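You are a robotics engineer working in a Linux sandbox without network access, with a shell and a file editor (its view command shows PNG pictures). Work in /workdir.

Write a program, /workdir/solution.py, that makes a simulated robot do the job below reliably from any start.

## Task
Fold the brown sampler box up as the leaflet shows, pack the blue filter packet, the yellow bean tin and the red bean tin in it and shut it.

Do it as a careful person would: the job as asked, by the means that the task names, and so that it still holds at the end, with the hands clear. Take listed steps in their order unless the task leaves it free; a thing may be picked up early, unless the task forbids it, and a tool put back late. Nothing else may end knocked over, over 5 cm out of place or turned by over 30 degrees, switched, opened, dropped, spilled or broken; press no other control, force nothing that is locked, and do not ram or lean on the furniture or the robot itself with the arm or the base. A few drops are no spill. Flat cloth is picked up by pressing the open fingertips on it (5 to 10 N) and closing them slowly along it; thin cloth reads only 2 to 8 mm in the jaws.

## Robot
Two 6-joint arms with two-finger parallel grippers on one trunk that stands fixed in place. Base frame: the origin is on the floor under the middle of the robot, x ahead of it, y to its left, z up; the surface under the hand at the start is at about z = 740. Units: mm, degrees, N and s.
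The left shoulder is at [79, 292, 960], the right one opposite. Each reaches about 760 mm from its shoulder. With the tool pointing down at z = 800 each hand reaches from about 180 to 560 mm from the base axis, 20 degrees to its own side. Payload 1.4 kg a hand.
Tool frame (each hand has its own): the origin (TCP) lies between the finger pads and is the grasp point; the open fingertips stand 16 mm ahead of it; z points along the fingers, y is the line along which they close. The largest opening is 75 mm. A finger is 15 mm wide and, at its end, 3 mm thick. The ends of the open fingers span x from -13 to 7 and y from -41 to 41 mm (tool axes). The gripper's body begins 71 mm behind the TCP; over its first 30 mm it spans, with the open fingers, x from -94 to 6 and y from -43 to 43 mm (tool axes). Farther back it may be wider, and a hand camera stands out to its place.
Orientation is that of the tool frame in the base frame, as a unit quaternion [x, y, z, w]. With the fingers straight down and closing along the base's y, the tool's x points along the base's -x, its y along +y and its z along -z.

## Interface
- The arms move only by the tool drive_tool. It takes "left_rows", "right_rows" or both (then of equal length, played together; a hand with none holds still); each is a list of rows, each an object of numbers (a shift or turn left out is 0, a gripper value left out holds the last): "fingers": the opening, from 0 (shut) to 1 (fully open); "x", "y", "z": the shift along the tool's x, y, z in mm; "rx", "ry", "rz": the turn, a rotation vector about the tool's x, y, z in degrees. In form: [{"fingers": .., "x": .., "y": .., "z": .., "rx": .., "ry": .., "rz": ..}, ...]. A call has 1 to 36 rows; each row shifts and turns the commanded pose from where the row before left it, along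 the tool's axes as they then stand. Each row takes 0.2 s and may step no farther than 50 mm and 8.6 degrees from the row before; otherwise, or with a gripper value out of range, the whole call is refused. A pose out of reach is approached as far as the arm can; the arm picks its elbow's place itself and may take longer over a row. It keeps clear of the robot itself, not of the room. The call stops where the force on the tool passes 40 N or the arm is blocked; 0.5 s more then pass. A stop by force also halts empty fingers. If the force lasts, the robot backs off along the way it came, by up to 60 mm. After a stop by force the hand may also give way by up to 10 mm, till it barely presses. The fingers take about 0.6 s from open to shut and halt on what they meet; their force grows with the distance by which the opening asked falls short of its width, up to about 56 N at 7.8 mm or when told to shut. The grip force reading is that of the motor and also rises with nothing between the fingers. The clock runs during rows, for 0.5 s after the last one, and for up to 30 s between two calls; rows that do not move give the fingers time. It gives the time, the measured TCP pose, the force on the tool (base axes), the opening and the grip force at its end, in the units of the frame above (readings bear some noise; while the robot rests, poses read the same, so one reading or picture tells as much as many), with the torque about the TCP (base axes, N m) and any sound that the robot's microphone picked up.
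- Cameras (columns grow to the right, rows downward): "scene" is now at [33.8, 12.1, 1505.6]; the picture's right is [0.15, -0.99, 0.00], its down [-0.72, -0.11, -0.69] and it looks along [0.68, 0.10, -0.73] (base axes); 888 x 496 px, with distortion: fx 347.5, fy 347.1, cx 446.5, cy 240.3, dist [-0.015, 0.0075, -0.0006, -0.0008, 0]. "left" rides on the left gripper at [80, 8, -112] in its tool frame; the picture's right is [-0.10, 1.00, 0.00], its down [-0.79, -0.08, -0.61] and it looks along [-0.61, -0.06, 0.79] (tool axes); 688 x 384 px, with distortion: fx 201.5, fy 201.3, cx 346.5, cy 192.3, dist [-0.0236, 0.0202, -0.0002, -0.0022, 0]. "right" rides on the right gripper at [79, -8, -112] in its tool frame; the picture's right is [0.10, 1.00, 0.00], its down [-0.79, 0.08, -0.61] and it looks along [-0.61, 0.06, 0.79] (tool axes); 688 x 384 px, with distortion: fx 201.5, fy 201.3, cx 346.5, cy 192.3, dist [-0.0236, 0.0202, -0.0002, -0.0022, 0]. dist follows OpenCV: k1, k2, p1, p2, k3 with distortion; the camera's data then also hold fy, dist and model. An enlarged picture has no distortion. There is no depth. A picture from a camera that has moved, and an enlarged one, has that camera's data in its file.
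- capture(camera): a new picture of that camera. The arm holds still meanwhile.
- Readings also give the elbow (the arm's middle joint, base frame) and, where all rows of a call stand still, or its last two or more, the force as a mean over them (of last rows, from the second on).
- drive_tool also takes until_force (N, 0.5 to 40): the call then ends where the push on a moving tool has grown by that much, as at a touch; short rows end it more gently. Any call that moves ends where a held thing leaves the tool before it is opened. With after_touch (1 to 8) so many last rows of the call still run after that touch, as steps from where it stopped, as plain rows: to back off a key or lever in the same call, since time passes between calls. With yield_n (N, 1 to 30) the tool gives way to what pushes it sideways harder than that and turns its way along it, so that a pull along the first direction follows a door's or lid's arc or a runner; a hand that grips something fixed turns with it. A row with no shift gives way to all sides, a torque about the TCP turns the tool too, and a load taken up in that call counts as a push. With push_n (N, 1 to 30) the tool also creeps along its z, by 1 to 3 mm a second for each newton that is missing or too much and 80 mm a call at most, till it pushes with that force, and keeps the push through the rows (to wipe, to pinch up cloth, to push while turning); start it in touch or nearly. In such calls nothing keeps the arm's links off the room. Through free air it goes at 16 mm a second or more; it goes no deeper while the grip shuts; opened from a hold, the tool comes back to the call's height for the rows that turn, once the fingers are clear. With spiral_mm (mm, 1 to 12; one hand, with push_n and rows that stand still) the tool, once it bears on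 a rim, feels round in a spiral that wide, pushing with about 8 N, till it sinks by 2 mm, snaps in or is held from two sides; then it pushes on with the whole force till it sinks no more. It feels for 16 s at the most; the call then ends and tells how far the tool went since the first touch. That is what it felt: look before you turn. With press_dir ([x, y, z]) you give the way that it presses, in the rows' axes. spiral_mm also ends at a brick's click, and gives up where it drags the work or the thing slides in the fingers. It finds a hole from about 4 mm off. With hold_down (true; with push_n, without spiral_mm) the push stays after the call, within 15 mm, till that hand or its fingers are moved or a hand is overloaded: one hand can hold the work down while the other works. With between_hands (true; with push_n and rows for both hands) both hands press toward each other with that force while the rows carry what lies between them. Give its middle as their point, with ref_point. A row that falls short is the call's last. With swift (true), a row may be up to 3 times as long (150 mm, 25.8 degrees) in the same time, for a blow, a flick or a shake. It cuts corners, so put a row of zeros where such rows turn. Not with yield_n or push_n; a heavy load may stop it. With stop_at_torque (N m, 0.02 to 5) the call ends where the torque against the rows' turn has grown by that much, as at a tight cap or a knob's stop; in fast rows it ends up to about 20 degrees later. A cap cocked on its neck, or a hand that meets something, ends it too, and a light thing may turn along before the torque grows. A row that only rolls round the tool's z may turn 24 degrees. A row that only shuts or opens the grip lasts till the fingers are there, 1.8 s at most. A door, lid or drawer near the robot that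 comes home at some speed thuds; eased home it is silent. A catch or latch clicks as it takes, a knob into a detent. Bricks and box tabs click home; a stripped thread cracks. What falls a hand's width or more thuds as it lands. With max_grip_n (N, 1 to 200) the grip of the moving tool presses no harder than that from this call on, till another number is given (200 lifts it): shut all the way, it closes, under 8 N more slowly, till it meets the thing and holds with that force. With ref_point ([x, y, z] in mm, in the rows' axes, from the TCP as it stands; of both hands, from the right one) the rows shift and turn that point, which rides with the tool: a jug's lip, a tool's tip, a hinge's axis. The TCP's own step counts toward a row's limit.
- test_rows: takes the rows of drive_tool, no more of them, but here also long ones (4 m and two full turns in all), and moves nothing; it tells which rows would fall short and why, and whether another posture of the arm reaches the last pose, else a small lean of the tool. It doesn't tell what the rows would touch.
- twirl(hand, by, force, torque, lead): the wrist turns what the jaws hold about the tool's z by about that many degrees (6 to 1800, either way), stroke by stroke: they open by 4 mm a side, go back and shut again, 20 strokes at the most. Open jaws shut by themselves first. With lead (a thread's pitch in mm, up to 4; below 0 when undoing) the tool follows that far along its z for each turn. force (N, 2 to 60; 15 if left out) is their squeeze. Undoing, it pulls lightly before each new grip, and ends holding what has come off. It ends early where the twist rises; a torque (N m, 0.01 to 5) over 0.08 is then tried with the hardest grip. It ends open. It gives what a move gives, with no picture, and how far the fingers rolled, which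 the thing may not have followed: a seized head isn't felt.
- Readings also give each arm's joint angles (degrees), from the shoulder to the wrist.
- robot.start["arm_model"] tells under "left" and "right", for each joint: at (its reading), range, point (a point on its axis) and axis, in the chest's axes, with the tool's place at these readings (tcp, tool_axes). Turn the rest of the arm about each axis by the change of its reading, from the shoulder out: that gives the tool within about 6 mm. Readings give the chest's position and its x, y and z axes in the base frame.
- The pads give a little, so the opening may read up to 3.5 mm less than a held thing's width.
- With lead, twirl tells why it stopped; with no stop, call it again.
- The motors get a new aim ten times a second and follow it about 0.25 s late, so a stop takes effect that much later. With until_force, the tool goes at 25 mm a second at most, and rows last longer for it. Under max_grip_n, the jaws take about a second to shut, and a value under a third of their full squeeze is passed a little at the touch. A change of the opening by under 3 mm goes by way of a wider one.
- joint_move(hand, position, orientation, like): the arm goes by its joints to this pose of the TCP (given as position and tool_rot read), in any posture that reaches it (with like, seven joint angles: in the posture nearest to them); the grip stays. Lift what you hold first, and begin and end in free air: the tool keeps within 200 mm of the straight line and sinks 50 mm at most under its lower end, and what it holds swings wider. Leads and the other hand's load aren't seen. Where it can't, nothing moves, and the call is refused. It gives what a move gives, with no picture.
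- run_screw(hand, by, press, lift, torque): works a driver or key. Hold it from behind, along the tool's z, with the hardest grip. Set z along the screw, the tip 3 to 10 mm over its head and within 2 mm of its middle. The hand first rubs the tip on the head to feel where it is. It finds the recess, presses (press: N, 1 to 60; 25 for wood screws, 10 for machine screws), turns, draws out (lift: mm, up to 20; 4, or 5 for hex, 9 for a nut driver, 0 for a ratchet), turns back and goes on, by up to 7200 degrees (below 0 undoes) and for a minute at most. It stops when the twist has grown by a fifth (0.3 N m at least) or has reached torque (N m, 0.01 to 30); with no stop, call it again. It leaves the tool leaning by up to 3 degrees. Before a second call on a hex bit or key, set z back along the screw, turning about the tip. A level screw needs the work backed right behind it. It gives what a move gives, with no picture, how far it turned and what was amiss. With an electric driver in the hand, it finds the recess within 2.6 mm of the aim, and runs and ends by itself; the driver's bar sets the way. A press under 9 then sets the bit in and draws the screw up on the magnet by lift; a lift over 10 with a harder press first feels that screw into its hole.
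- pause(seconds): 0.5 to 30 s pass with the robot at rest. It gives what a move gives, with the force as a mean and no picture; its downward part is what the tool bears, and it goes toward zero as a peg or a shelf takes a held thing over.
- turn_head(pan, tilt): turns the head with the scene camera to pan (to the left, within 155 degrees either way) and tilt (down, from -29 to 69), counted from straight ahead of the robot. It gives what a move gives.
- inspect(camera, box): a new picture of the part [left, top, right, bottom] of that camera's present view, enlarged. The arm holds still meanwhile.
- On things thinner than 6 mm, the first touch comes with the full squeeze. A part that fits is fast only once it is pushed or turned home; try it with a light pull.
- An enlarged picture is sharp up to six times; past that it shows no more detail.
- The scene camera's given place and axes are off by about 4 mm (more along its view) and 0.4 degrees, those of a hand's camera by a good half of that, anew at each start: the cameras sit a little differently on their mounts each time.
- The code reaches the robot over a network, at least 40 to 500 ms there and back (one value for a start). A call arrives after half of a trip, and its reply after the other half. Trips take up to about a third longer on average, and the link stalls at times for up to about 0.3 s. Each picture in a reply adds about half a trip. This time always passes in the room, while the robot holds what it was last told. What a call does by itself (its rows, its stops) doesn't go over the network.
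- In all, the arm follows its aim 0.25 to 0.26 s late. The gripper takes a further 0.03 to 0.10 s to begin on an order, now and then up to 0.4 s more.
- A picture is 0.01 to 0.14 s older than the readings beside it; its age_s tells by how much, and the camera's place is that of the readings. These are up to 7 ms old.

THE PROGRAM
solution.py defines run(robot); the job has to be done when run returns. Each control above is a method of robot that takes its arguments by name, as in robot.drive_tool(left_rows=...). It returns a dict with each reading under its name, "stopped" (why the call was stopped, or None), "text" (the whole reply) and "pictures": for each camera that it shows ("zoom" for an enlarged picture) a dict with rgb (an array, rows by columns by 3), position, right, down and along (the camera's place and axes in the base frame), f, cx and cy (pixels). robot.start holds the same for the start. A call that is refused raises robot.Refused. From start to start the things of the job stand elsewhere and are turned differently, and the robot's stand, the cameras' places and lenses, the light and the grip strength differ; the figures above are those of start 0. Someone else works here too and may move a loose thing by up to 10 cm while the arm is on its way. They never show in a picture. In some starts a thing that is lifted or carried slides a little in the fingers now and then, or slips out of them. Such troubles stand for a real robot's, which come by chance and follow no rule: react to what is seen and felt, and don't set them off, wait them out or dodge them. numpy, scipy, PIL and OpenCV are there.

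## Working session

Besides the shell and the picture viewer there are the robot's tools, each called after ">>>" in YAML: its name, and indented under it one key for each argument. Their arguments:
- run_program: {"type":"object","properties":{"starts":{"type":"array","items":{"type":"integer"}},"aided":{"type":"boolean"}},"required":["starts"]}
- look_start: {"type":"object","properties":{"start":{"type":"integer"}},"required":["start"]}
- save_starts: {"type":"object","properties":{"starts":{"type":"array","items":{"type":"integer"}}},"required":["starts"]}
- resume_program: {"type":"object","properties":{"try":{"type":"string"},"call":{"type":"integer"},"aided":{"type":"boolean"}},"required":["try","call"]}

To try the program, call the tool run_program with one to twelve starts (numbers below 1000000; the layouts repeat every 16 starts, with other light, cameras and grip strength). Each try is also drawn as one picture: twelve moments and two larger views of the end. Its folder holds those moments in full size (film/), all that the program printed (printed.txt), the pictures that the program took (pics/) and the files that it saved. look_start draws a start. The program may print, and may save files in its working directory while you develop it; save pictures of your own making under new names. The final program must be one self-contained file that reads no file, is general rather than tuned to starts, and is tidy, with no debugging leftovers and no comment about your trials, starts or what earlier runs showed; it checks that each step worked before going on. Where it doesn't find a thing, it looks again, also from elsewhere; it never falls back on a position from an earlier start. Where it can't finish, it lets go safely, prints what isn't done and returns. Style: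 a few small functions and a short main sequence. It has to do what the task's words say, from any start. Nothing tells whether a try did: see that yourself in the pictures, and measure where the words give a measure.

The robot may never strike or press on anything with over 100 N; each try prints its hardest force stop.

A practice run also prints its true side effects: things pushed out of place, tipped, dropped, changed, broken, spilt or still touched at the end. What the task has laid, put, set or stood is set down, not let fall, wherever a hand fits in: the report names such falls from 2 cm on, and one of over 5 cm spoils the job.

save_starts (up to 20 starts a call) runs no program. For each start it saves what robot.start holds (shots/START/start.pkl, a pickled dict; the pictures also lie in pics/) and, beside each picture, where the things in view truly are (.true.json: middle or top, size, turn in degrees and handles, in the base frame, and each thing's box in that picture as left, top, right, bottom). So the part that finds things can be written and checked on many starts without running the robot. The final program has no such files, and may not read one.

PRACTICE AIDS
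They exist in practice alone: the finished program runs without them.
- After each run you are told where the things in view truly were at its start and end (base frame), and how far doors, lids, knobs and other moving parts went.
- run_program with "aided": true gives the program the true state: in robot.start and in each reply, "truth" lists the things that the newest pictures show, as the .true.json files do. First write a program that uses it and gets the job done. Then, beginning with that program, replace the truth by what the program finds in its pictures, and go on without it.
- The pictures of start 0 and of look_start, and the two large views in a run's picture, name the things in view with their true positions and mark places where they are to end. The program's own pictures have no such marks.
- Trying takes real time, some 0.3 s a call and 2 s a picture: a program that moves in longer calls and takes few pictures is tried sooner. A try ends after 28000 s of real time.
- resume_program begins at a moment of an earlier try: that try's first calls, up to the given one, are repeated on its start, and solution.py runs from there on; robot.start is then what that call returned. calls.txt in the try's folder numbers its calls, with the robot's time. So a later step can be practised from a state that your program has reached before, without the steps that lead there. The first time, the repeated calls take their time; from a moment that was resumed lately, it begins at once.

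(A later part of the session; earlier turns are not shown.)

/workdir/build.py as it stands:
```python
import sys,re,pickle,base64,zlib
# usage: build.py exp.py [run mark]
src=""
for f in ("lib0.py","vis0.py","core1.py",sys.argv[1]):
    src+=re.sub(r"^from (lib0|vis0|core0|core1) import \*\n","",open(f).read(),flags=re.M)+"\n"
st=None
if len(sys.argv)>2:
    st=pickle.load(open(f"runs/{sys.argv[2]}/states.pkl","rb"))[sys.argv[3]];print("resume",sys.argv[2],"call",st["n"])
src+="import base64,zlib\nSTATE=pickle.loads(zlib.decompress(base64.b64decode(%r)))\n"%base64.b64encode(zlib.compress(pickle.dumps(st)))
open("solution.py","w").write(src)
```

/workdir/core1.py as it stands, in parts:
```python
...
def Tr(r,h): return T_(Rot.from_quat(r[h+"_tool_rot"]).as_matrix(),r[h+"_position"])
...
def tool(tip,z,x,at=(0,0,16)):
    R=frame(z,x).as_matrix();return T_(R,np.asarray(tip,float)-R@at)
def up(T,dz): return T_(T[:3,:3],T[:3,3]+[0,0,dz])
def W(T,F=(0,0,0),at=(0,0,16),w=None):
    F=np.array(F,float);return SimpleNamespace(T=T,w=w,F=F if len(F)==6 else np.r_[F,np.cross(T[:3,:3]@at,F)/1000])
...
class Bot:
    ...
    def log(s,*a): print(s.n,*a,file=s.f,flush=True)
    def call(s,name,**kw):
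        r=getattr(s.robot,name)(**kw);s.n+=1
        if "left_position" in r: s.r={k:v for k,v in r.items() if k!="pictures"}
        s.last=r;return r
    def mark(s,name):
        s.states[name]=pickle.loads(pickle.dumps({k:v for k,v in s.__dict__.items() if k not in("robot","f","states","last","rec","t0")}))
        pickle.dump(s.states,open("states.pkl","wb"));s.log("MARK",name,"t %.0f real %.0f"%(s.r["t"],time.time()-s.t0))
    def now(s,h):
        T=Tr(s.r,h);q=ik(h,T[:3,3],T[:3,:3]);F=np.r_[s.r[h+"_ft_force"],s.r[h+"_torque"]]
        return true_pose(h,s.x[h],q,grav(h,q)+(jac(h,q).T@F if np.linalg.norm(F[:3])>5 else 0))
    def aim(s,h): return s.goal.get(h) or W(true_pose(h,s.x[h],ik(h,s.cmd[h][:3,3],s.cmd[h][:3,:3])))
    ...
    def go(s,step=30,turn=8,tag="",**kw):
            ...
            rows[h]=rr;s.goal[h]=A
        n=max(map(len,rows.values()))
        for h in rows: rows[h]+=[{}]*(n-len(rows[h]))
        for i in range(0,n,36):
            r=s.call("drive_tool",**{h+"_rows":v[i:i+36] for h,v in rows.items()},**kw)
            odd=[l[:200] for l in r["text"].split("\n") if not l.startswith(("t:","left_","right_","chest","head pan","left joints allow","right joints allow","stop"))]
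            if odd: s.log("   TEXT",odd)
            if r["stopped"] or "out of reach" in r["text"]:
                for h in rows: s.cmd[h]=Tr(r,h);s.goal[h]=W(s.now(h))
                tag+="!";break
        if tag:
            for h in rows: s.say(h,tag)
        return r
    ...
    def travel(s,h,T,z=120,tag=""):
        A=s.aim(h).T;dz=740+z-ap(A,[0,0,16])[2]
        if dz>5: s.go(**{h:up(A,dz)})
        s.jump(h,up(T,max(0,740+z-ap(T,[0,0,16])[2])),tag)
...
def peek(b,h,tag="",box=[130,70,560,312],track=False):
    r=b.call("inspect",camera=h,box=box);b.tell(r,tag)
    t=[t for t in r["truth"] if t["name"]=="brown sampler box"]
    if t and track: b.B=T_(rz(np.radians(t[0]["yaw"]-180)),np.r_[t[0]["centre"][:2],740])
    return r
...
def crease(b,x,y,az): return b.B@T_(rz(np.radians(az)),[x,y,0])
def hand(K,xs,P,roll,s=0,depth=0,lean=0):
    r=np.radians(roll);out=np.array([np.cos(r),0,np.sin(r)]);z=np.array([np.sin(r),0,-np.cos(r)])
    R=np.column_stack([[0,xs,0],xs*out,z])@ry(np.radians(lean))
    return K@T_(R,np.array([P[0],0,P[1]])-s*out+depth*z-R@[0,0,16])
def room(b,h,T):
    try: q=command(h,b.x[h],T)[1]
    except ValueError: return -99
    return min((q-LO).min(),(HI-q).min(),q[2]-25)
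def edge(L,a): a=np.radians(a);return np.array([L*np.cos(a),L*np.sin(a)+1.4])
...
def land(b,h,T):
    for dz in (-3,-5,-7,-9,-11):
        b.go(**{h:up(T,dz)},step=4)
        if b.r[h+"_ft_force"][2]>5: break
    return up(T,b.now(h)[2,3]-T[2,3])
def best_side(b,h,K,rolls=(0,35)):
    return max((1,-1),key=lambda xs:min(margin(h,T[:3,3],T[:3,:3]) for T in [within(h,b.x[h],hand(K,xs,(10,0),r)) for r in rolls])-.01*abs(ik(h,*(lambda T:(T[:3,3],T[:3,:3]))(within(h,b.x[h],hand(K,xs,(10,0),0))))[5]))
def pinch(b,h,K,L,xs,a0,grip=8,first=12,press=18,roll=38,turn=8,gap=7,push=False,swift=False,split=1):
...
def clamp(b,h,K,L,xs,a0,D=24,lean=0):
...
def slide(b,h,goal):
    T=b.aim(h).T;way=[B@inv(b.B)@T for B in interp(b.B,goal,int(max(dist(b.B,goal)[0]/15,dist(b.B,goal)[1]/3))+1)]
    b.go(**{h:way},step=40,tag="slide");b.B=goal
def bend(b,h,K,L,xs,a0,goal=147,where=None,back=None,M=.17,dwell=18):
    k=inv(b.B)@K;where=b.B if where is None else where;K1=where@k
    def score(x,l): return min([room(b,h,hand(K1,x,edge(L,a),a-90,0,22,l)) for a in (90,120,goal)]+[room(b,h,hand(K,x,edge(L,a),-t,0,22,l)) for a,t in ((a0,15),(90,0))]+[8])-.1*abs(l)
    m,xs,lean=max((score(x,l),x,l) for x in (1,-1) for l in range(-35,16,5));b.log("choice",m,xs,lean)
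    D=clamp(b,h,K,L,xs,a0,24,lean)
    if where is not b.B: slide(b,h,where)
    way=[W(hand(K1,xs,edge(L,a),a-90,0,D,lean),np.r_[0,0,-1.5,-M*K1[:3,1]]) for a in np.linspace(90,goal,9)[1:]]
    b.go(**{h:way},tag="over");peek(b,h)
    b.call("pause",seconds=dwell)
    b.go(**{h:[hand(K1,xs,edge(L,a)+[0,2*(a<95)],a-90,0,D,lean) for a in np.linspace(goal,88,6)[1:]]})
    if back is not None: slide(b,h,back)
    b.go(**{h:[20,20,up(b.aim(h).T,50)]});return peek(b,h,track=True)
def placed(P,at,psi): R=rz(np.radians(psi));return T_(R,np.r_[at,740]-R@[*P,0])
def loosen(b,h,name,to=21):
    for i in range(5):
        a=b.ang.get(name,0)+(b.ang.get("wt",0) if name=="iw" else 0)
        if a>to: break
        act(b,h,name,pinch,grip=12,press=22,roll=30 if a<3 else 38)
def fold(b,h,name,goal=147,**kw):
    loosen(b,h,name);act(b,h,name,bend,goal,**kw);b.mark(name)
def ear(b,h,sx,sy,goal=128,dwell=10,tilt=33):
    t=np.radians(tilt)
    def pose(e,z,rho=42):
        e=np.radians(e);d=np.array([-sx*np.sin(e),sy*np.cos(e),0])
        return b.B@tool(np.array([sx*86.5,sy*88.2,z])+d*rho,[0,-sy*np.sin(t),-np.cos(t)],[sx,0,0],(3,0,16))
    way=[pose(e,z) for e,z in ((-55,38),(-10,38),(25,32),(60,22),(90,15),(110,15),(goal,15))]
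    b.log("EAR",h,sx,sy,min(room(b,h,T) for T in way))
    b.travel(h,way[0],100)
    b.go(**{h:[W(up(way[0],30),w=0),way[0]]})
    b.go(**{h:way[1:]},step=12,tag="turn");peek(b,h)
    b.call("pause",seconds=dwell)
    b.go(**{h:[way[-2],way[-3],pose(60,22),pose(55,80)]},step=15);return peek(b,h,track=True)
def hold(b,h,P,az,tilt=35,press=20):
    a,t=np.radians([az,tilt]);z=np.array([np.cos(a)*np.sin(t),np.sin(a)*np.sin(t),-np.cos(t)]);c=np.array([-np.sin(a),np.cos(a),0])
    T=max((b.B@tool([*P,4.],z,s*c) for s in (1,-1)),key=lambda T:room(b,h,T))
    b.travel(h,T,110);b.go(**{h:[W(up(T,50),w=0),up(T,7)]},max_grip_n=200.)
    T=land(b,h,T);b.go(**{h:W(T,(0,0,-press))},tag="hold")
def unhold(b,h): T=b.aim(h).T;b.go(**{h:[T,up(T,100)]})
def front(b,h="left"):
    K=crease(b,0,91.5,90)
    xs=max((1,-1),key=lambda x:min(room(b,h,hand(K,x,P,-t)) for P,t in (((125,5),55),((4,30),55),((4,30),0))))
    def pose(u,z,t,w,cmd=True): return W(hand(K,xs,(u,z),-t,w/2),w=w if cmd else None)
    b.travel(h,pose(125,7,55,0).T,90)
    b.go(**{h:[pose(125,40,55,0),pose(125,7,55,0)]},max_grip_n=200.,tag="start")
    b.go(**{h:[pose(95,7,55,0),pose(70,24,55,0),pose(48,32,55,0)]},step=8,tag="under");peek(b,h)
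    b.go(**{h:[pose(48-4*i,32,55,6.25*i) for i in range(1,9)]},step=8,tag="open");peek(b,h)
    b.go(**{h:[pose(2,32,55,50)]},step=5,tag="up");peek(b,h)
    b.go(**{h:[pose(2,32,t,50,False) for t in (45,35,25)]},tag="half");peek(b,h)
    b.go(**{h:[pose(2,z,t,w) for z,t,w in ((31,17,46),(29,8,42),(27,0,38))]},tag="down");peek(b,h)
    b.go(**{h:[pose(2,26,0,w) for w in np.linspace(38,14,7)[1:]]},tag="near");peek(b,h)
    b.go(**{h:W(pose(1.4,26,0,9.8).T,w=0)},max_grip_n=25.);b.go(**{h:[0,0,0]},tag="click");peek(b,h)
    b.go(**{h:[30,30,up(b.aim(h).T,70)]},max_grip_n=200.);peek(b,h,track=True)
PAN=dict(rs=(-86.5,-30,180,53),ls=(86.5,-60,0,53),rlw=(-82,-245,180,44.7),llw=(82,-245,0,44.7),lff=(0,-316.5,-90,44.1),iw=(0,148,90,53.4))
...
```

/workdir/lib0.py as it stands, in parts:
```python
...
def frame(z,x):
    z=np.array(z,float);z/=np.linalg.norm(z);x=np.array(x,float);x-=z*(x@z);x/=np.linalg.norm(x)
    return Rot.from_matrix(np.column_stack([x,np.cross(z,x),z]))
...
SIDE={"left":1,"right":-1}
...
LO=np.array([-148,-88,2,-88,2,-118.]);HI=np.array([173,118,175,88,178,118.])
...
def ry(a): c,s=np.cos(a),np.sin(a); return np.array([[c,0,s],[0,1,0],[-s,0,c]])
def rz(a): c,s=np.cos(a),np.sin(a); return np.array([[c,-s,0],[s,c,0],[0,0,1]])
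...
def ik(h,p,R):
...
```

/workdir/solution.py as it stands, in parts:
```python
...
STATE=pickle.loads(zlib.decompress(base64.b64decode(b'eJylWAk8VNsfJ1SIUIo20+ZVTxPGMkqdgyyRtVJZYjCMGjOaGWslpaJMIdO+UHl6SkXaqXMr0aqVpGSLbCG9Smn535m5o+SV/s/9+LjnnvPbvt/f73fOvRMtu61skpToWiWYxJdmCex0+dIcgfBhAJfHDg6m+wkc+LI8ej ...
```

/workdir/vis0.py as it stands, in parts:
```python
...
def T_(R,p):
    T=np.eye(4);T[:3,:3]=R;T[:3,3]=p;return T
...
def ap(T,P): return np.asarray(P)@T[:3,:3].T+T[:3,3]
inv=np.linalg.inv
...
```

View /workdir/start0/pics/000_scene.png

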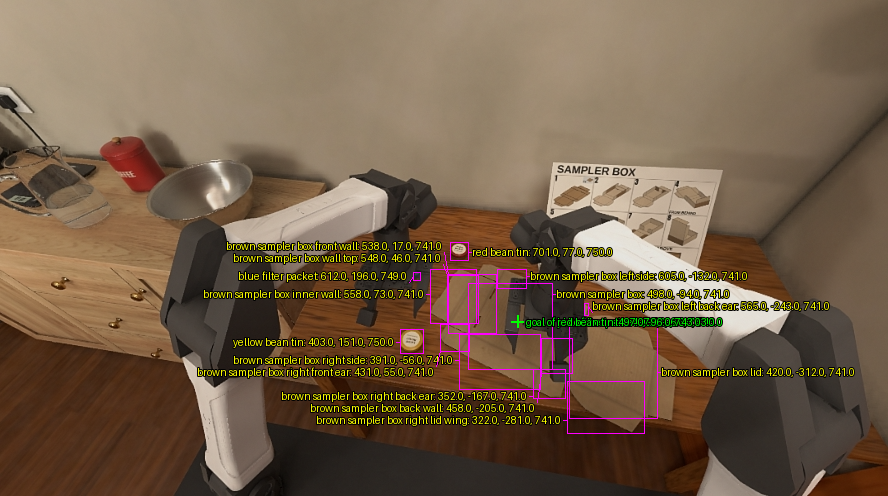

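```bash
cd /workdir && ls runs; ls runs/001*/pics runs/002*/pics 2>/dev/null | head -40; sed -n 13,31p core0.py; sed -n 94,107p core0.py; cat tmp/mont.py
```

```text
002_start0
003_start0
004_start0
005_start0
005_start4
006_start6
007_start6
008_start6
009_start6
010_start6
011_start6
012_start6
013_start6
014_start6
015_start6
016_start6
017_start6
018_start6
019_start6
020_start6
021_start6
022_start6
023_start6
024_start6
025_start6
026_start6
027_start6
028_start6
runs/002_start0/pics:
000_left.json
000_left.png
000_right.json
000_right.png
000_scene.json
000_scene.png
002_scene.json
002_scene.png
003_zoom.json
003_zoom.png
005_scene.json
005_scene.png
007_scene.json
007_scene.png
008_zoom.json
008_zoom.png
def true_pose(h,x,q,g=None):
    p,R=fk(h,q+x[:6]+.065*(grav(h,q) if g is None else g));return T_(R,p+x[6:9])
def read_pose(h,x,T):
    q=ik(h,T[:3,3]-x[6:9],T[:3,:3])
    if q is None: raise ValueError("out of reach %s %s"%(h,T[:3,3]))
    q=q-x[:6]-.065*grav(h,q)
    if (q<LO).any() or (q>HI).any(): print("LIMIT",h,q)
    p,R=fk(h,q);return T_(R,p)
def fit_arm(h,views,x0=np.zeros(15)):
    G=[grav(h,q) for q,_ in views]
    def res(x):
        r=[]
        for (q,Tt),g in zip(views,G):
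            T=true_pose(h,x,q,g)@twist(x[9:])
            r.append(np.r_[T[:3,3]-Tt[:3,3],5*np.degrees(Rot.from_matrix(T[:3,:3]@Tt[:3,:3].T).as_rotvec())]/.8)
        return np.r_[np.ravel(r),x/SIG]
    f=least_squares(res,x0,loss='soft_l1',f_scale=2)
    return f.x,np.sqrt((res(f.x)[:-15].reshape(-1,6)**2).mean(0))*.8
def interp(A,B,n):
def calibrate(b,h,n=10):
    rng=np.random.default_rng(1);views=[];c=b.B[:3,3];D=frame([0,0,-1],[-1,0,0])
    while len(views)<n:
        p=c+[rng.uniform(-130,30),rng.uniform(-100,100)+(60 if h=="left" else -40),rng.uniform(70,170)]
        W=p-[60,300*SIDE[h],0];phi=np.arctan2(W[1],W[0])
        R=Rot.from_euler('z',phi)*Rot.from_euler('xy',[rng.uniform(-35,35),rng.uniform(-40,10)],degrees=True)*D*Rot.from_euler('z',rng.uniform(-80,80),degrees=True)
        T=T_(R.as_matrix(),p)
        if margin(h,p,T[:3,:3])<10 or ap(T,[-44,0,-166])[0]>c[0]+40 or dist(T,b.cmd[h])[1]>110: continue
        b.move(**{h:T},step=40)
        pic=b.call("capture",camera=h)["pictures"][h];Tt=cam_T(pic)@inv(b.mount[h]);q=ik(h,Tt[:3,3],Tt[:3,:3])
        C,k,e,cov=fit_outline(pic,inv(true_pose(h,b.x[h],q)@twist(b.x[h][9:])@b.mount[h])@b.B)
        if k<80: continue
        views.append((q,b.B@inv(C)@inv(b.mount[h])));b.x[h],rms=fit_arm(h,views,b.x[h])
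    b.log("cal",h,b.x[h],rms);b.views=getattr(b,"views",{});b.views[h]=views
import cv2, numpy as np, sys
cols=int(sys.argv[1]); w=int(sys.argv[2])
ims=[]
for f in sys.argv[3:]:
    i=cv2.imread(f); i=cv2.resize(i,(w,int(w*0.5586)),interpolation=cv2.INTER_AREA)
    g=np.clip((i/255.)**0.75*255,0,255).astype('u1')
    cv2.putText(g,f.split('/')[-1][:-4],(4,16),0,.55,(0,255,0),1); ims.append(g)
while len(ims)%cols: ims.append(ims[0]*0)
cv2.imwrite('/workdir/tmp/a.png',np.vstack([np.hstack(ims[i:i+cols]) for i in range(0,len(ims),cols)]))
```

View /workdir/runs/028_start6/film.png

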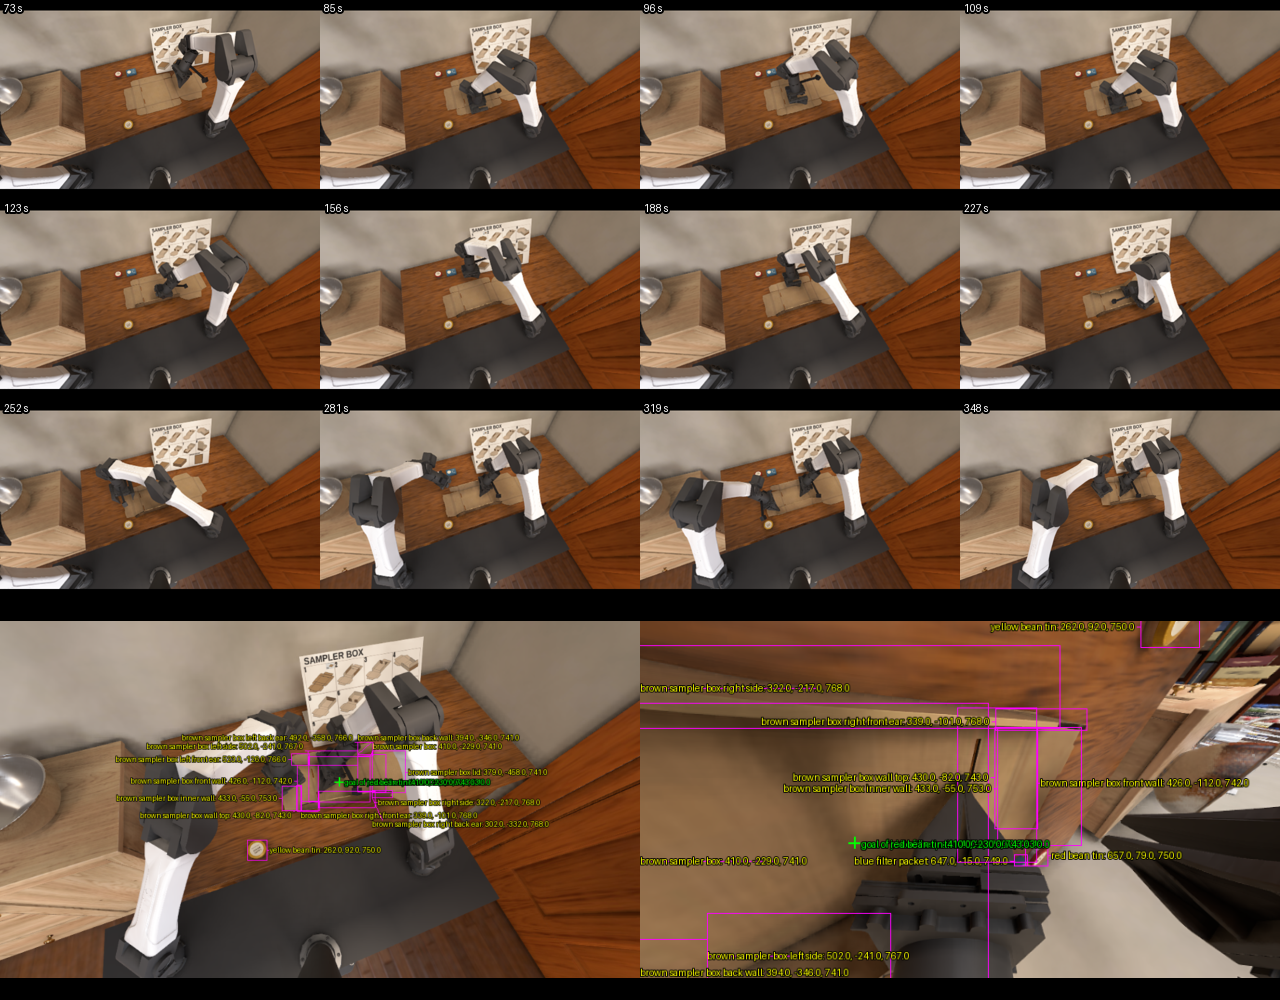

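```bash
cd /workdir && ls runs/002_start0/pics runs/003_start0/pics; python3 -c "
import cv2
for f in ['runs/002_start0/pics/003_zoom.png','runs/002_start0/pics/008_zoom.png']: print(cv2.imread(f).shape)"; cut -c1-170 runs/028_start6/log.txt | grep -v -e press -e squeeze | tail -90
```

```text
runs/002_start0/pics:
000_left.json
000_left.png
000_right.json
000_right.png
000_scene.json
000_scene.png
002_scene.json
002_scene.png
003_zoom.json
003_zoom.png
005_scene.json
005_scene.png
007_scene.json
007_scene.png
008_zoom.json
008_zoom.png

runs/003_start0/pics:
000_left.json
000_left.png
000_right.json
000_right.png
000_scene.json
000_scene.png
002_zoom.json
002_zoom.png
003_zoom.json
003_zoom.png
004_zoom.json
004_zoom.png
005_zoom.json
005_zoom.png
006_zoom.json
006_zoom.png
009_zoom.json
009_zoom.png
010_zoom.json
010_zoom.png
011_zoom.json
011_zoom.png
012_zoom.json
012_zoom.png
(498, 888, 3)
(498, 888, 3)
49 TRY pinch rs
56 roll v 64.2 r tip [-95.  -26.6  13.5] e [ 7.6  3.4 -5.2] 2.2 F [ 4  3 20] w 45.7 g 0.1 
59    SEE  rs=8.5 | [-5.2  0.1  1. ] 0 0
59 TRY pinch rs
66 roll v 60.8! r tip [-103.8  -30.7   21.5] e [0. 0. 0.] 0.0 F [-4 -2  1] w 48.3 g 0.2 stopped in row 6 (right hand): the force on the tool passed 
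69    SEE  rs=25.0 | [ 5.  -0.7  2. ] -1 0
69 TRY bend rs
69 choice 5.0 1 -30
72 grip r tip [-104.4  -24.7   14.8] e [10.9  5.3  7.1] 3.3 F [-3 -2 10] w 18.4 g 20.3 
73 raise r tip [-81.6 -28.8  37.7] e [4.9 1.2 0.8] 1.7 F [-3 -1  2] w 2.4 g 21.6 
74 clamp r tip [-81.1 -29.1  38. ] e [5.4 0.9 1.1] 1.6 F [-2  0  1] w 2.4 g 22.2 
75 slide r tip [-134.4   -7.5   38.4] e [4.1 3.2 1.5] 1.7 F [ 3  1 -1] w 2.4 g 21.5 
76 over r tip [-57.7 -28.   23.3] e [1.5 2.  4.2] 1.5 F [-2  0  7] w 2.8 g 51.5 
77    SEE  ls=1.1 rbe=-10.9 rfe=-10.8 rs=142.8 | [2. 3. 2.] 0 0
80 slide r tip [-73.1 -41.   36.6] e [2.4 1.6 0.8] 0.8 F [-2 -1  0] w 2.1 g 52.3 
82    SEE  fw=0.9 ls=1.0 rbe=-9.6 rfe=-9.4 rs=86.9 | [2. 1. 2.] 0 0
82 MARK rs t 154 real 126
82 TRY pinch ls
91 roll v 65.8 r tip [101.1 -58.9  16.8] e [-2.7  1.1 -1.2] 0.8 F [-4  1 26] w 62.9 g 7.6 
94    SEE  lfe=0.9 llw=0.7 ls=15.9 rbe=-9.6 rfe=-9.4 rs=86.7 | [3. 0. 1.] 0 0
94 TRY pinch ls
103 roll v 60.0 r tip [ 97.1 -58.5  17.2] e [-1.8  1.5 -3.6] 0.7 F [ 1  1 20] w 47.9 g 8.0 
106    SEE  lfe=0.8 llw=0.7 ls=31.3 rbe=-9.6 rs=86.1 | [-10.  -1.   1.] 0 0
106 TRY bend ls
106 choice 7.991927619814447 1 0
109 grip r tip [112.  -59.2  19.3] e [-0.6  0.8 10.1] 1.0 F [ 6  0 10] w 13.6 g 22.5 
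110 raise r tip [ 81.9 -58.4  33.7] e [-4.6  1.6  0.3] 1.5 F [ 4 -1  0] w 2.6 g 25.5 
111 clamp r tip [ 81.2 -58.6  33.3] e [-5.3  1.4 -0.1] 1.2 F [-4 -2  1] w 2.3 g 52.0 
112 over r tip [ 69.7 -58.1  28.6] e [ 7.5  1.9 11.4] 2.6 F [2 1 7] w 4.0 g 52.2 
113    SEE  bw=0.7 fw=-0.9 lbe=-7.6 lfe=-7.5 llw=0.7 ls=141.7 rbe=-9.6 rfe=-9.4 rs=86.0 | [10.  2.  4.] -1 1
117    SEE  lbe=-11.5 lfe=-11.3 llw=0.7 ls=87.6 rbe=-9.6 rfe=-9.3 rs=86.0 | [6. 6. 2.] -1 0
117 MARK ls t 231 real 251
117 TRY pinch iw
124 roll v 67.0 r tip [  0.7 166.4  18.4] e [ 0.7 -2.2 -4.3] 0.9 F [ 0 -1 21] w 52.4 g 0.2 
127    SEE  lbe=-11.5 lfe=-11.3 ls=83.6 rbe=-9.6 rfe=-9.3 rs=86.0 wt=4.9 | [1. 0. 2.] 0 0
127 TRY pinch iw
134 roll v 65.0 r tip [ -0.9 163.9  22.5] e [-0.9 -0.1 -3.7] 0.2 F [-2 -1 20] w 57.5 g 5.1 
137    SEE  iw=3.1 lbe=-11.5 lfe=-11.3 ls=80.9 rbe=-9.5 rfe=-9.3 rs=86.0 wt=11.5 | [ 0.1 -8.   2. ] 0 0
137 MARK iw t 269 real 317
145 hold r tip [  2.4 -30.1   0.6] e [ 2.4 -0.1 -0. ] 0.6 F [ 3 -1 18] w 0.1 g 35.5 
145 EAR left 1 1 -33.89421853377081
146 LIMIT left -33.4
147 LIMIT left -33.9
148 turn l tip [48.2 78.   6.4] e [-2.2 15.6 -8.6] 24.0 F [-3  1  1] w 0.0 g 40.2 
149    SEE  iw=3.1 lbe=-11.3 lfe=-11.8 ls=72.7 rbe=-9.5 rfe=-9.3 rs=86.0 wt=11.5 | [1. 1. 1.] 0 0
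150 LIMIT left -28.6
152    SEE  iw=3.1 lbe=-11.3 lfe=-11.8 ls=72.7 rbe=-9.5 rfe=-9.3 rs=86.0 wt=11.5 | [1. 1. 1.] 0 0
152 EAR left -1 1 49.32952806830576
152 LIMIT left -28.6
156 turn! l tip [-73.9 116.9  31.8] e [0. 0. 0.] 0.0 F [0 0 3] w 0.0 g 0.2 stopped in row 12 (left hand): the force on the tool passed 
157    SEE  bw=0.8 fw=-3.9 iw=3.1 lbe=-11.2 lfe=-11.7 ls=76.3 rbe=-9.5 rfe=7.8 rs=120.9 wt=8.6 | [ 3.1 -5.9  3. ] 0 1
160    SEE  fw=-0.8 iw=3.1 lbe=-11.2 lfe=-11.6 ls=76.3 rbe=-9.5 rfe=1.6 rs=86.9 wt=9.8 | [ 30.4 -22.5   2. ] -7 0
160 MARK ears t 322 real 395
162 LIMIT left -58.4
163 start l tip [-19.1 238.8  -1.3] e [-19.1  22.3  -8.3] 61.1 F [-11  13  32] w 0.0 g 0.1 
163 LIMIT left -56.4
164 under! l tip [-23.8 234.3  -3.1] e [0. 0. 0.] 0.0 F [-1 -2  0] w 0.0 g 0.1 stopped in row 3 (left hand): the force on the tool passed i
165    SEE  iw=3.1 lbe=-11.2 lfe=-11.6 ls=76.3 rbe=-9.5 rfe=1.6 rs=86.9 wt=9.8 | [ 0.1 -1.   1. ] 0 0
165 LIMIT left -38.1
166 open l tip [ -7.3 106.7  27.5] e [ -7.3  13.6 -25. ] 32.1 F [ 1 -1 -1] w 49.8 g 0.1 
167    SEE  fw=1.4 iw=4.5 lbe=-11.2 lfe=-11.6 ls=76.3 rbe=-9.5 rfe=1.6 rs=86.4 wt=13.6 | [  3.8 -77.2   2. ] 0 0
167 LIMIT left -29.1
168 up l tip [-5.9 92.3 31.5] e [ -5.9  13.2 -21. ] 29.6 F [-3  2  2] w 49.8 g 0.2 
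169    SEE  fw=1.2 iw=6.1 lbe=-11.1 lfe=-11.6 ls=76.3 rbe=-9.5 rfe=1.6 rs=85.8 wt=16.2 | [  4.5 -89.2   2. ] 0 0
169 LIMIT left -29.5
170 half l tip [-6.5 90.8 30.6] e [ -6.5  20.  -12. ] 30.0 F [-4  3  1] w 49.8 g 0.1 
171    SEE  fw=0.9 iw=5.1 lbe=-11.1 lfe=-11.6 ls=76.3 rbe=-9.5 rfe=1.6 rs=85.7 wt=14.6 | [  4.6 -90.2   1. ] 0 0
171 LIMIT left -27.5
172 down l tip [-4.6 93.8 24.8] e [-4.6 19.3 -2.2] 25.1 F [-5  5  1] w 38.0 g 0.0 
173    SEE  fw=0.9 iw=5.1 lbe=-11.1 lfe=-11.6 ls=76.3 rbe=-9.5 rfe=1.6 rs=85.7 wt=14.6 | [  4.6 -90.2   1. ] 0 0
173 LIMIT left -24.9
174 near l tip [ -5.5 105.6  21. ] e [-5.5 19.1 -5. ] 26.3 F [ 4 -4 -1] w 13.8 g 0.1 
175    SEE  fw=0.7 iw=5.0 lbe=-11.1 lfe=-11.6 ls=76.3 rbe=-9.5 rfe=1.6 rs=85.7 wt=14.4 | [  4.6 -90.2   1. ] 0 0
175 LIMIT left -25.1
176 LIMIT left -25.1
177 click l tip [ -4.7 107.7  22. ] e [-4.7 19.7 -4. ] 26.6 F [ 1 -1  1] w 0.0 g 34.1 
178    SEE  fw=0.7 iw=5.0 lbe=-11.1 lfe=-11.6 ls=76.3 rbe=-9.5 rfe=1.6 rs=85.7 wt=14.4 | [  4.6 -90.2   1. ] 0 0
178 LIMIT left -25.1
180    SEE  fw=0.7 iw=5.0 lbe=-11.1 lfe=-11.6 ls=76.3 rbe=-9.5 rfe=1.6 rs=85.7 wt=14.4 | [  4.6 -90.2   1. ] 0 0
180 MARK front t 347 real 441
```

View /workdir/runs/002_start0/pics/003_zoom.png

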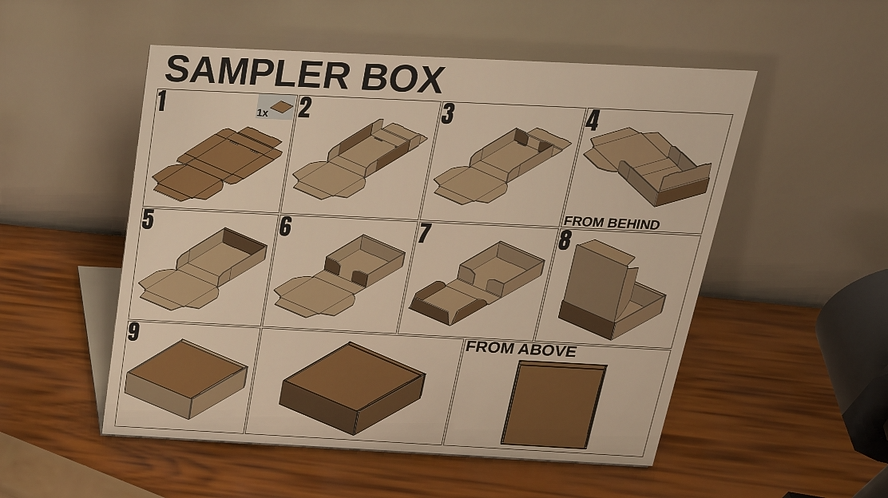

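```bash
cd /workdir && cat > tmp/ear_geo.py <<'EOF'
import sys;sys.path.insert(0,'/workdir')
from core1 import *
def finger(sg,w):
    P=[]
    for d in np.arange(0,88,1.5):
        for x in np.linspace(-8-d,7,int(6+d/2)):
            for t in (0,3+.29*d): P.append((x,sg*(w/2+t),16-d))
    return np.array(P)
BODY=np.array([(x,y,z) for x in(-94,6) for y in(-43,43) for z in(-71,-101)]+[(x,y,z) for x in(72,98) for y in(-20,20) for z in(-110,-135)])
def mg(h,T):
    q=ik(h,T[:3,3],T[:3,:3])
    if q is None: return -99,None
    return min((q-LO).min(),(HI-q).min(),q[2]-25),q.round()
def earpose(sx,sy,e,lo,hi,w,rho=48,z=24,lean=0):
    def d(e): e=np.radians(e);return np.array([-sx*np.sin(e),sy*np.cos(e),0])
    y=np.clip(e,lo,hi);P=np.array([sx*86.5,sy*88.2,z])+rho*d(e)+(w/2-1.4)*d(y+90)
    R=frame([0,0,-1],sx*d(y)).as_matrix()@ry(np.radians(lean))
    return T_(R,P-R@[0,0,16]),d(y+90)
if __name__=="__main__":
  for h,sx,sy,lo,hi,lean in(("left",-1,1,32,95,0),("left",1,1,0,118,-15),("right",-1,-1,20,95,0),("right",1,-1,0,118,-15)):
    print(h,sx,sy)
    for e in(-30,-10,15,40,65,90,110,128):
        w=26;T,n=earpose(sx,sy,e,lo,hi,w,lean=lean);sg=-np.sign(T[:3,1]@n);out=[]
        for s in(sg,-sg):
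            P=ap(T,finger(s,w));u=-(P[:,0]*sx-86.5);v=P[:,1]*sy-88.2;r=np.hypot(u,v);a=np.degrees(np.arctan2(u,v))
            k=(r<59)&(P[:,2]<np.minimum(52.6,52.6-(r-39)*.49))
            i=np.argmax(a[k]+np.degrees(1.4/r[k])) if s==sg else np.argmin(a[k]) if k.any() else None
            out.append(None if i is None else np.r_[a[k][i]+s*sg*np.degrees(1.4/r[k][i]),r[k][i],P[k][i,2]].round())
            wall=(v<0)&(P[:,2]<55)
            out.append(round(u[wall].min()-1.4) if wall.any() else None)
        print(e,out,"Ymin %.0f"%(ap(T,BODY)[:,1]*sy).min(),[round(mg(h,T_(np.eye(3),[x,y,740])@T)[0]) for x,y in((340,-115),(405,-115),(340,-60),(405,-60))])
EOF
python3 tmp/ear_geo.py
```

```text
left -1 1
-30 [array([-15.,  59.,  33.]), None, array([-20.,  24.,  24.]), None] Ymin 30 [9, 16, 16, 23]
-10 [array([-1., 59., 32.]), None, array([15., 30., 24.]), None] Ymin 36 [11, 19, 18, 26]
15 [array([18., 59., 27.]), None, array([41., 59., 42.]), None] Ymin 35 [14, 21, 21, 27]
40 [array([40., 59., 34.]), None, array([63., 59., 39.]), None] Ymin 30 [23, 29, 29, 35]
65 [array([65., 59., 34.]), None, array([88., 59., 39.]), 46] Ymin 38 [44, 36, 50, 42]
90 [array([90., 59., 34.]), None, array([113.,  59.,  39.]), 40] Ymin 34 [39, 29, 45, 37]
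110 [array([113.,  41.,  24.]), 37, array([133.,  59.,  24.]), 34] Ymin 9 [36, 26, 44, 35]
128 [array([134.,  41.,  24.]), 30, None, 26] Ymin -4 [35, 25, 43, 35]
left 1 1
-30 [array([-24.,  59.,  40.]), None, array([-1., 54., 44.]), None] Ymin 61 [44, 19, 48, 35]
-10 [array([-8., 59., 37.]), None, array([15., 59., 42.]), None] Ymin 67 [47, 30, 51, 39]
15 [array([15., 59., 37.]), None, array([38., 59., 37.]), None] Ymin 54 [53, 41, 57, 47]
40 [array([40., 59., 37.]), None, array([63., 59., 37.]), 40] Ymin 38 [57, 46, 62, 53]
65 [array([65., 59., 37.]), None, array([88., 59., 37.]), 31] Ymin 30 [55, 43, 61, 53]
90 [array([90., 59., 37.]), None, array([113.,  59.,  37.]), 23] Ymin 34 [47, 33, 55, 47]
110 [array([110.,  59.,  37.]), 22, array([133.,  59.,  37.]), 10] Ymin -4 [38, 18, 47, 39]
128 [array([137.,  26.,  52.]), 16, array([151.,  59.,  41.]), 0] Ymin -32 [31, -99, 42, 31]
right -1 -1
-30 [array([-19.,  59.,  30.]), None, array([-10.,  27.,  24.]), None] Ymin 27 [23, 39, 26, 32]
-10 [array([-4., 59., 33.]), None, array([19., 59., 40.]), None] Ymin 33 [27, 43, 29, 34]
15 [array([16., 59., 34.]), None, array([39., 59., 42.]), None] Ymin 32 [32, 45, 32, 35]
40 [array([40., 59., 34.]), None, array([63., 59., 39.]), None] Ymin 30 [39, 55, 42, 53]
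65 [array([65., 59., 34.]), None, array([88., 59., 39.]), 46] Ymin 38 [46, 52, 51, 50]
90 [array([90., 59., 34.]), None, array([113.,  59.,  39.]), 40] Ymin 34 [50, 50, 55, 48]
110 [array([113.,  41.,  24.]), 37, array([133.,  59.,  24.]), 34] Ymin 9 [51, 50, 54, 47]
128 [array([134.,  41.,  24.]), 30, None, 26] Ymin -4 [51, 50, 54, 47]
right 1 -1
-30 [array([-24.,  59.,  40.]), None, array([-1., 54., 44.]), None] Ymin 61 [36, 35, 44, 40]
-10 [array([-8., 59., 37.]), None, array([15., 59., 42.]), None] Ymin 67 [35, 34, 44, 42]
15 [array([15., 59., 37.]), None, array([38., 59., 37.]), None] Ymin 54 [52, 50, 60, 51]
40 [array([40., 59., 37.]), None, array([63., 59., 37.]), 40] Ymin 38 [53, 59, 56, 59]
65 [array([65., 59., 37.]), None, array([88., 59., 37.]), 31] Ymin 30 [50, 64, 55, 62]
90 [array([90., 59., 37.]), None, array([113.,  59.,  37.]), 23] Ymin 34 [52, 63, 59, 60]
110 [array([110.,  59.,  37.]), 22, array([133.,  59.,  37.]), 10] Ymin -4 [57, 58, 61, 54]
128 [array([137.,  26.,  52.]), 16, array([151.,  59.,  41.]), 0] Ymin -32 [61, 55, 57, 49]
```

```bash
cd /workdir && python3 - <<'EOF'
import re
s=open('tmp/ear_geo.py').read()
s=s.replace("y=np.clip(e,lo,hi);P=np.array([sx*86.5,sy*88.2,z])+rho*d(e)+(w/2-1.4)*d(y+90)","y=np.clip(e-12,lo,hi);P=np.array([sx*86.5,sy*88.2,z])+rho*d(e)").replace("rho=48","rho=50").replace("(-30,-10,15,40,65,90,110,128)","(-10,15,40,65,90,110,125,140)").replace("w=26;","w=30 if e<50 else 20;")
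s=s.replace('(("left",-1,1,32,95,0),("left",1,1,0,118,-15),("right",-1,-1,20,95,0),("right",1,-1,0,118,-15))','(("left",-1,1,28,100,0),("left",1,1,-10,115,-10),("right",-1,-1,10,100,0),("right",1,-1,-10,115,-10))')
open('tmp/ear_geo.py','w').write(s)
EOF
python3 tmp/ear_geo.py
python3 - <<'EOF'
import sys;sys.path.insert(0,'/workdir');sys.path.insert(0,'/workdir/tmp')
from ear_geo import *
for x,y in((340,-115),(405,-115),(405,-60)):
  K=T_(np.eye(3),[x,y,740])@T_(rz(np.pi/2),[0,91.5,0])
  for xs in(1,-1):
    print(x,y,xs,[mg("left",hand(K,xs,P,-t)) for P,t in (((125,5),55),((4,30),55),((4,30),0))])
EOF
```

```text
left -1 1
-10 [array([-22.,  59.,  42.]), None, array([-0., 36., 24.]), None] Ymin 42 [7, 15, 14, 22]
15 [array([ 3., 59., 33.]), None, array([30., 59., 40.]), None] Ymin 41 [9, 17, 17, 24]
40 [array([25., 59., 32.]), None, array([52., 59., 32.]), None] Ymin 31 [11, 17, 18, 24]
65 [array([55., 42., 24.]), None, array([72., 59., 33.]), 51] Ymin 34 [35, 39, 42, 45]
90 [array([80., 42., 24.]), None, array([97., 59., 33.]), 44] Ymin 45 [41, 32, 47, 39]
110 [array([100.,  42.,  24.]), 40, array([117.,  59.,  33.]), 36] Ymin 15 [37, 27, 44, 36]
125 [array([118.,  40.,  24.]), 34, array([130.,  59.,  42.]), 29] Ymin 1 [36, 26, 43, 35]
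140 [array([137.,  38.,  24.]), 26, array([144.,  59.,  26.]), 20] Ymin -9 [35, 25, 43, 35]
left 1 1
-10 [array([-23.,  59.,  38.]), None, array([ 3., 59., 38.]), None] Ymin 54 [38, 14, 43, 30]
15 [array([-0., 59., 39.]), None, array([27., 59., 35.]), None] Ymin 57 [44, 28, 48, 37]
40 [array([25., 59., 39.]), None, array([52., 59., 35.]), None] Ymin 38 [48, 34, 53, 43]
65 [array([58., 23., 51.]), None, array([72., 59., 34.]), 27] Ymin 28 [48, 35, 54, 45]
90 [array([83., 23., 51.]), None, array([97., 59., 34.]), 23] Ymin 30 [44, 29, 51, 42]
110 [array([103.,  23.,  51.]), 19, array([117.,  59.,  34.]), 14] Ymin 25 [39, 18, 47, 38]
125 [array([118.,  23.,  51.]), 17, array([132.,  59.,  34.]), 5] Ymin -7 [33, 4, 42, 32]
140 [array([149.,  22.,  51.]), 9, array([146.,  59.,  38.]), -4] Ymin -20 [30, -99, 40, 26]
right -1 -1
-10 [array([-22.,  59.,  42.]), None, array([ 5., 40., 24.]), None] Ymin 37 [23, 37, 21, 25]
15 [array([ 1., 59., 24.]), None, array([28., 59., 34.]), None] Ymin 37 [28, 37, 22, 26]
40 [array([25., 59., 32.]), None, array([52., 59., 32.]), None] Ymin 31 [35, 52, 38, 43]
65 [array([55., 42., 24.]), None, array([72., 59., 33.]), 51] Ymin 34 [43, 53, 47, 52]
90 [array([80., 42., 24.]), None, array([97., 59., 33.]), 44] Ymin 45 [48, 51, 54, 49]
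110 [array([100.,  42.,  24.]), 40, array([117.,  59.,  33.]), 36] Ymin 15 [51, 50, 54, 47]
125 [array([118.,  40.,  24.]), 34, array([130.,  59.,  42.]), 29] Ymin 1 [51, 50, 54, 47]
140 [array([137.,  38.,  24.]), 26, array([144.,  59.,  26.]), 20] Ymin -9 [50, 51, 54, 47]
right 1 -1
-10 [array([-23.,  59.,  38.]), None, array([ 3., 59., 38.]), None] Ymin 54 [27, 26, 35, 33]
15 [array([-0., 59., 39.]), None, array([27., 59., 35.]), None] Ymin 57 [41, 39, 49, 43]
40 [array([25., 59., 39.]), None, array([52., 59., 35.]), None] Ymin 38 [59, 51, 59, 50]
65 [array([58., 23., 51.]), None, array([72., 59., 34.]), 27] Ymin 28 [57, 55, 61, 54]
90 [array([83., 23., 51.]), None, array([97., 59., 34.]), 23] Ymin 30 [57, 56, 61, 54]
110 [array([103.,  23.,  51.]), 19, array([117.,  59.,  34.]), 14] Ymin 25 [59, 54, 59, 51]
125 [array([118.,  23.,  51.]), 17, array([132.,  59.,  34.]), 5] Ymin -7 [59, 51, 55, 47]
140 [array([149.,  22.,  51.]), 9, array([146.,  59.,  38.]), -4] Ymin -20 [57, 49, 53, 45]
340 -115 1 [(np.float64(33.91583548400715), array([  9.,  44., 124.,  -0.,  36.,  15.])), (np.float64(41.51348730316127), array([ 28.,  43., 121., -17.,  44.,  42.])), (np.float64(35.428647151126995), array([45., 51., 77., 53., 90., 45.]))]
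340 -115 -1 [(np.float64(-42.03734681328697), array([  12.,   37.,  147.,  -21.,   37., -160.])), (np.float64(-10.501203629205008), array([  36.,   36.,  142.,  -38.,   48., -129.])), (np.float64(-8.451582418576052), array([  54.,   39.,   98.,   43.,   90., -126.]))]
405 -115 1 [(np.float64(33.64081147564399), array([  7.,  52., 105.,  13.,  36.,  12.])), (np.float64(39.36754428074378), array([ 24.,  50., 103.,  -3.,  41.,  37.])), (np.float64(23.475220039252406), array([39., 64., 52., 65., 90., 39.]))]
405 -115 -1 [(np.float64(-46.103397791795715), array([   9.,   42.,  130.,   -5.,   36., -164.])), (np.float64(-17.414136300128064), array([  29.,   40.,  127.,  -22.,   45., -135.])), (np.float64(-15.292251388122764), array([  47.,   47.,   83.,   50.,   90., -133.]))]
405 -60 1 [(np.float64(33.00919161900188), array([ -1.,  53., 101.,  27.,  35.,  -1.])), (np.float64(36.237563931758096), array([ 16.,  48., 106.,   4.,  38.,  27.])), (np.float64(32.223564412616724), array([34., 54., 70., 56., 90., 34.]))]
405 -60 -1 [(np.float64(-60.065476947553094), array([ -1.,  43., 127.,  12.,  35., 178.])), (np.float64(-28.29364349621369), array([  21.,   38.,  131.,  -16.,   40., -146.])), (np.float64(-20.693013383829566), array([  41.,   40.,   97.,   43.,   90., -139.]))]
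```

```bash
cd /workdir && python3 - <<'EOF'
s=open('core1.py').read()
head=s[:s.index("def bend(")]
head=head.replace("""                for h in rows: s.cmd[h]=Tr(r,h);s.goal[h]=W(s.now(h))""","""                for k in (SIDE if r["stopped"] else rows): s.cmd[k]=Tr(r,k);s.goal[k]=W(s.now(k))""")
tail='''
def placed(P,at,psi): R=rz(np.radians(psi));return T_(R,np.r_[at,740]-R@[*P,0])
class Abort(Exception): pass
def ok(r):
    if r["stopped"]: raise Abort(r["stopped"])
def hold(b,h,P,tilt=30,press=22):
    s=SIDE[h];t=np.radians(tilt)
    T=b.B@tool([*P,3.],[0,-s*np.sin(t),-np.cos(t)],[0,s,0],(7,0,16))
    b.log("HOLD",h,"%.0f"%room(b,h,T))
    b.travel(h,T,100);b.go(**{h:[W(up(T,60),w=0),up(T,6)]},max_grip_n=200.)
    T=land(b,h,T);b.go(**{h:W(T,(0,0,-press),(7,0,16))},tag="hold")
def unhold(b,h,away=True):
    T=b.aim(h).T;way=[T,up(T,90)]
    if away: way.append(T_(T[:3,:3],T[:3,3]+[-40,140*SIDE[h],110]))
    b.go(**{h:way},step=40)
def over(b,h,K,L,xs,goal,dwell,M=.15):
    r=L-15;w=26
    def pose(a,load=1):
        n=np.array([np.sin(np.radians(a)),-np.cos(np.radians(a))])
        return W(hand(K,xs,edge(r,a)+1.4*n,0,w/2),K[:3,:3]@[-n[0],0,-n[1]]*load*M/r*1000,(0,-xs*w/2,16))
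    b.go(**{h:W(hand(K,xs,edge(r,90),0),w=w)},max_grip_n=200.)
    ok(b.go(**{h:[pose(a) for a in np.linspace(90,goal,8)]},step=8,tag="over"));peek(b,h)
    if dwell: b.call("pause",seconds=dwell)
    b.go(**{h:[pose(a,0) for a in np.linspace(goal,95,4)[1:]]+[hand(K,xs,edge(r,90),0),hand(K,xs,edge(r+60,90),0)]},step=20)
PAN=dict(rs=(-86.5,-45,180,53),ls=(86.5,-60,0,53),rlw=(-82,-235,180,44.7),llw=(82,-235,0,44.7),lff=(-20,-316.5,-90,44.1),iw=(0,148,90,53.4))
HOME=T_(rz(0),[385,-100,740])
def angle(b,name): return b.ang.get(name,0)+(b.ang.get("wt",0) if name=="iw" else 0)
def loosen(b,h,name,to=21):
    x,y,az,L=PAN[name]
    for i in range(5):
        a=angle(b,name);K=crease(b,x,y,az)
        if a>to: break
        b.log("TRY pinch",name);pinch(b,h,K,L,best_side(b,h,K),a,grip=12,press=22,roll=30 if a<3 else 38)
def fold(b,name,goal,dwell,P,home=None,tilt=30):
    h="right";loosen(b,h,name);x,y,az,L=PAN[name];K=crease(b,x,y,az)
    xs=max((1,-1),key=lambda xs:min(room(b,h,hand(B@inv(b.B)@K,xs,(u,30),r)) for B in (b.B,b.B if home is None else home) for u,r in((50,-15),(0,0),(-40,0))))
    b.log("TRY clamp",name,xs);clamp(b,h,K,L,xs,angle(b,name))
    if home is not None: slide(b,h,home)
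    peek(b,h,track=True);K=crease(b,x,y,az)
    hold(b,"left",P,tilt);over(b,h,K,L,xs,goal,dwell);peek(b,h,track=True);unhold(b,"left");b.mark(name)
def ear(b,h,sx,sy,goal=130,dwell=12):
    lo,hi,lean=(-10,120,-12) if sx>0 else (28 if h=="left" else 10,105,0)
    def d(e): e=np.radians(e);return np.array([-sx*np.sin(e),sy*np.cos(e),0])
    def pose(e,w,z=25,F=0):
        y=np.clip(e-5,lo,hi);R=frame([0,0,-1],sx*d(y)).as_matrix()@ry(np.radians(lean))
        return W(b.B@T_(R,np.array([sx*86.5,sy*88.2,z])+50*d(e)-R@[0,0,16]),b.B[:3,:3]@d(e+90)*F,w=w)
    name="lr"[sx<0]+"fb"[sy<0]+"e";a=b.ang.get(name,0)
    way=[pose(e,w,F=1.5) for e,w in ((15,None),(35,None),(55,20),(75,12),(95,None),(115,None),(goal,None)) if e>a]
    b.log("EAR",h,name,"%.0f"%min(room(b,h,p.T) for p in way+[pose(a,0)]))
    b.travel(h,pose(a,0).T,95)
    ok(b.go(**{h:[pose(a,32,75),pose(a,None)]},step=20,tag="astride"))
    ok(b.go(**{h:way},step=12,tag="turn"));peek(b,h)
    b.call("pause",seconds=dwell)
    b.go(**{h:[pose(110,None),pose(85,24),pose(82,None,85)]},step=20);return peek(b,h,track=True)
def front(b,h="left",lean=-15):
    K=crease(b,0,91.5,90);t0=50
    def inner(R,a,w,t=t0): return W(hand(K,1,edge(R,a),-t,-w/2-3,0,lean),w=w)
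    def outer(u,z,t,w): return W(hand(K,1,(u,z),-t,w/2,0,lean),w=w)
    start=inner(125,4,0);b.log("FRONT","%.0f"%min(room(b,h,p.T) for p in (start,outer(2,30,0,38),outer(2,30,t0,50))))
    b.travel(h,start.T,90)
    ok(b.go(**{h:[W(up(start.T,40),w=0),start]},max_grip_n=200.,tag="start"))
    ok(b.go(**{h:[inner(102,5,0),inner(92,14,0),inner(82,28,0)]},step=8,tag="under"));peek(b,"right")
    ok(b.go(**{h:[inner(77,40,15),inner(73,52,32),inner(70,64,48),inner(70,78,50)]},step=8,tag="open"));peek(b,"right")
    ok(b.go(**{h:[outer(16,33,t0,50),outer(2,32,t0,50)]},step=6,tag="up"));peek(b,"right")
    ok(b.go(**{h:[outer(2,32,t,50) for t in (42,34,26)]},tag="half"));peek(b,"right")
    ok(b.go(**{h:[outer(2,z,t,w) for z,t,w in ((31,17,46),(29,8,42),(26,0,37))]},tag="down"));peek(b,"right")
    ok(b.go(**{h:[outer(2,z,0,w) for z,w in zip(np.linspace(26,20,7)[1:],np.linspace(37,14,7)[1:])]},tag="near"));peek(b,"right")
    b.go(**{h:W(outer(1.4,20,0,9.8).T,w=0)},max_grip_n=25.);b.go(**{h:[0,0,0]},tag="click");peek(b,"right")
    b.go(**{h:[30,30,up(b.aim(h).T,70)]},max_grip_n=200.);peek(b,h,track=True)
def run(robot):
    b=Bot(robot,STATE)
    try: main(b)
    except Abort as e: b.log("ABORT",e);peek(b,"left");peek(b,"right")
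'''
open('core1.py','w').write(head+tail)
EOF
cat > e12.py <<'EOF'
def main(b):
    b.go(right=75)
    fold(b,"rs",150,16,(0,75),HOME)
    loosen(b,"right","iw",18);b.mark("iw")
    fold(b,"ls",150,16,(0,75))
    if min(b.ang["rs"],b.ang["ls"])<80: return
    hold(b,"right",(0,-45));b.mark("held")
    ear(b,"left",1,1)
    ear(b,"left",-1,1);b.mark("ears")
    if min(b.ang["rfe"],b.ang["lfe"])<55: return
    front(b);b.mark("front")
EOF
python3 build.py e12.py 006_start6 cal
```

```text
resume 006_start6 call 48
```

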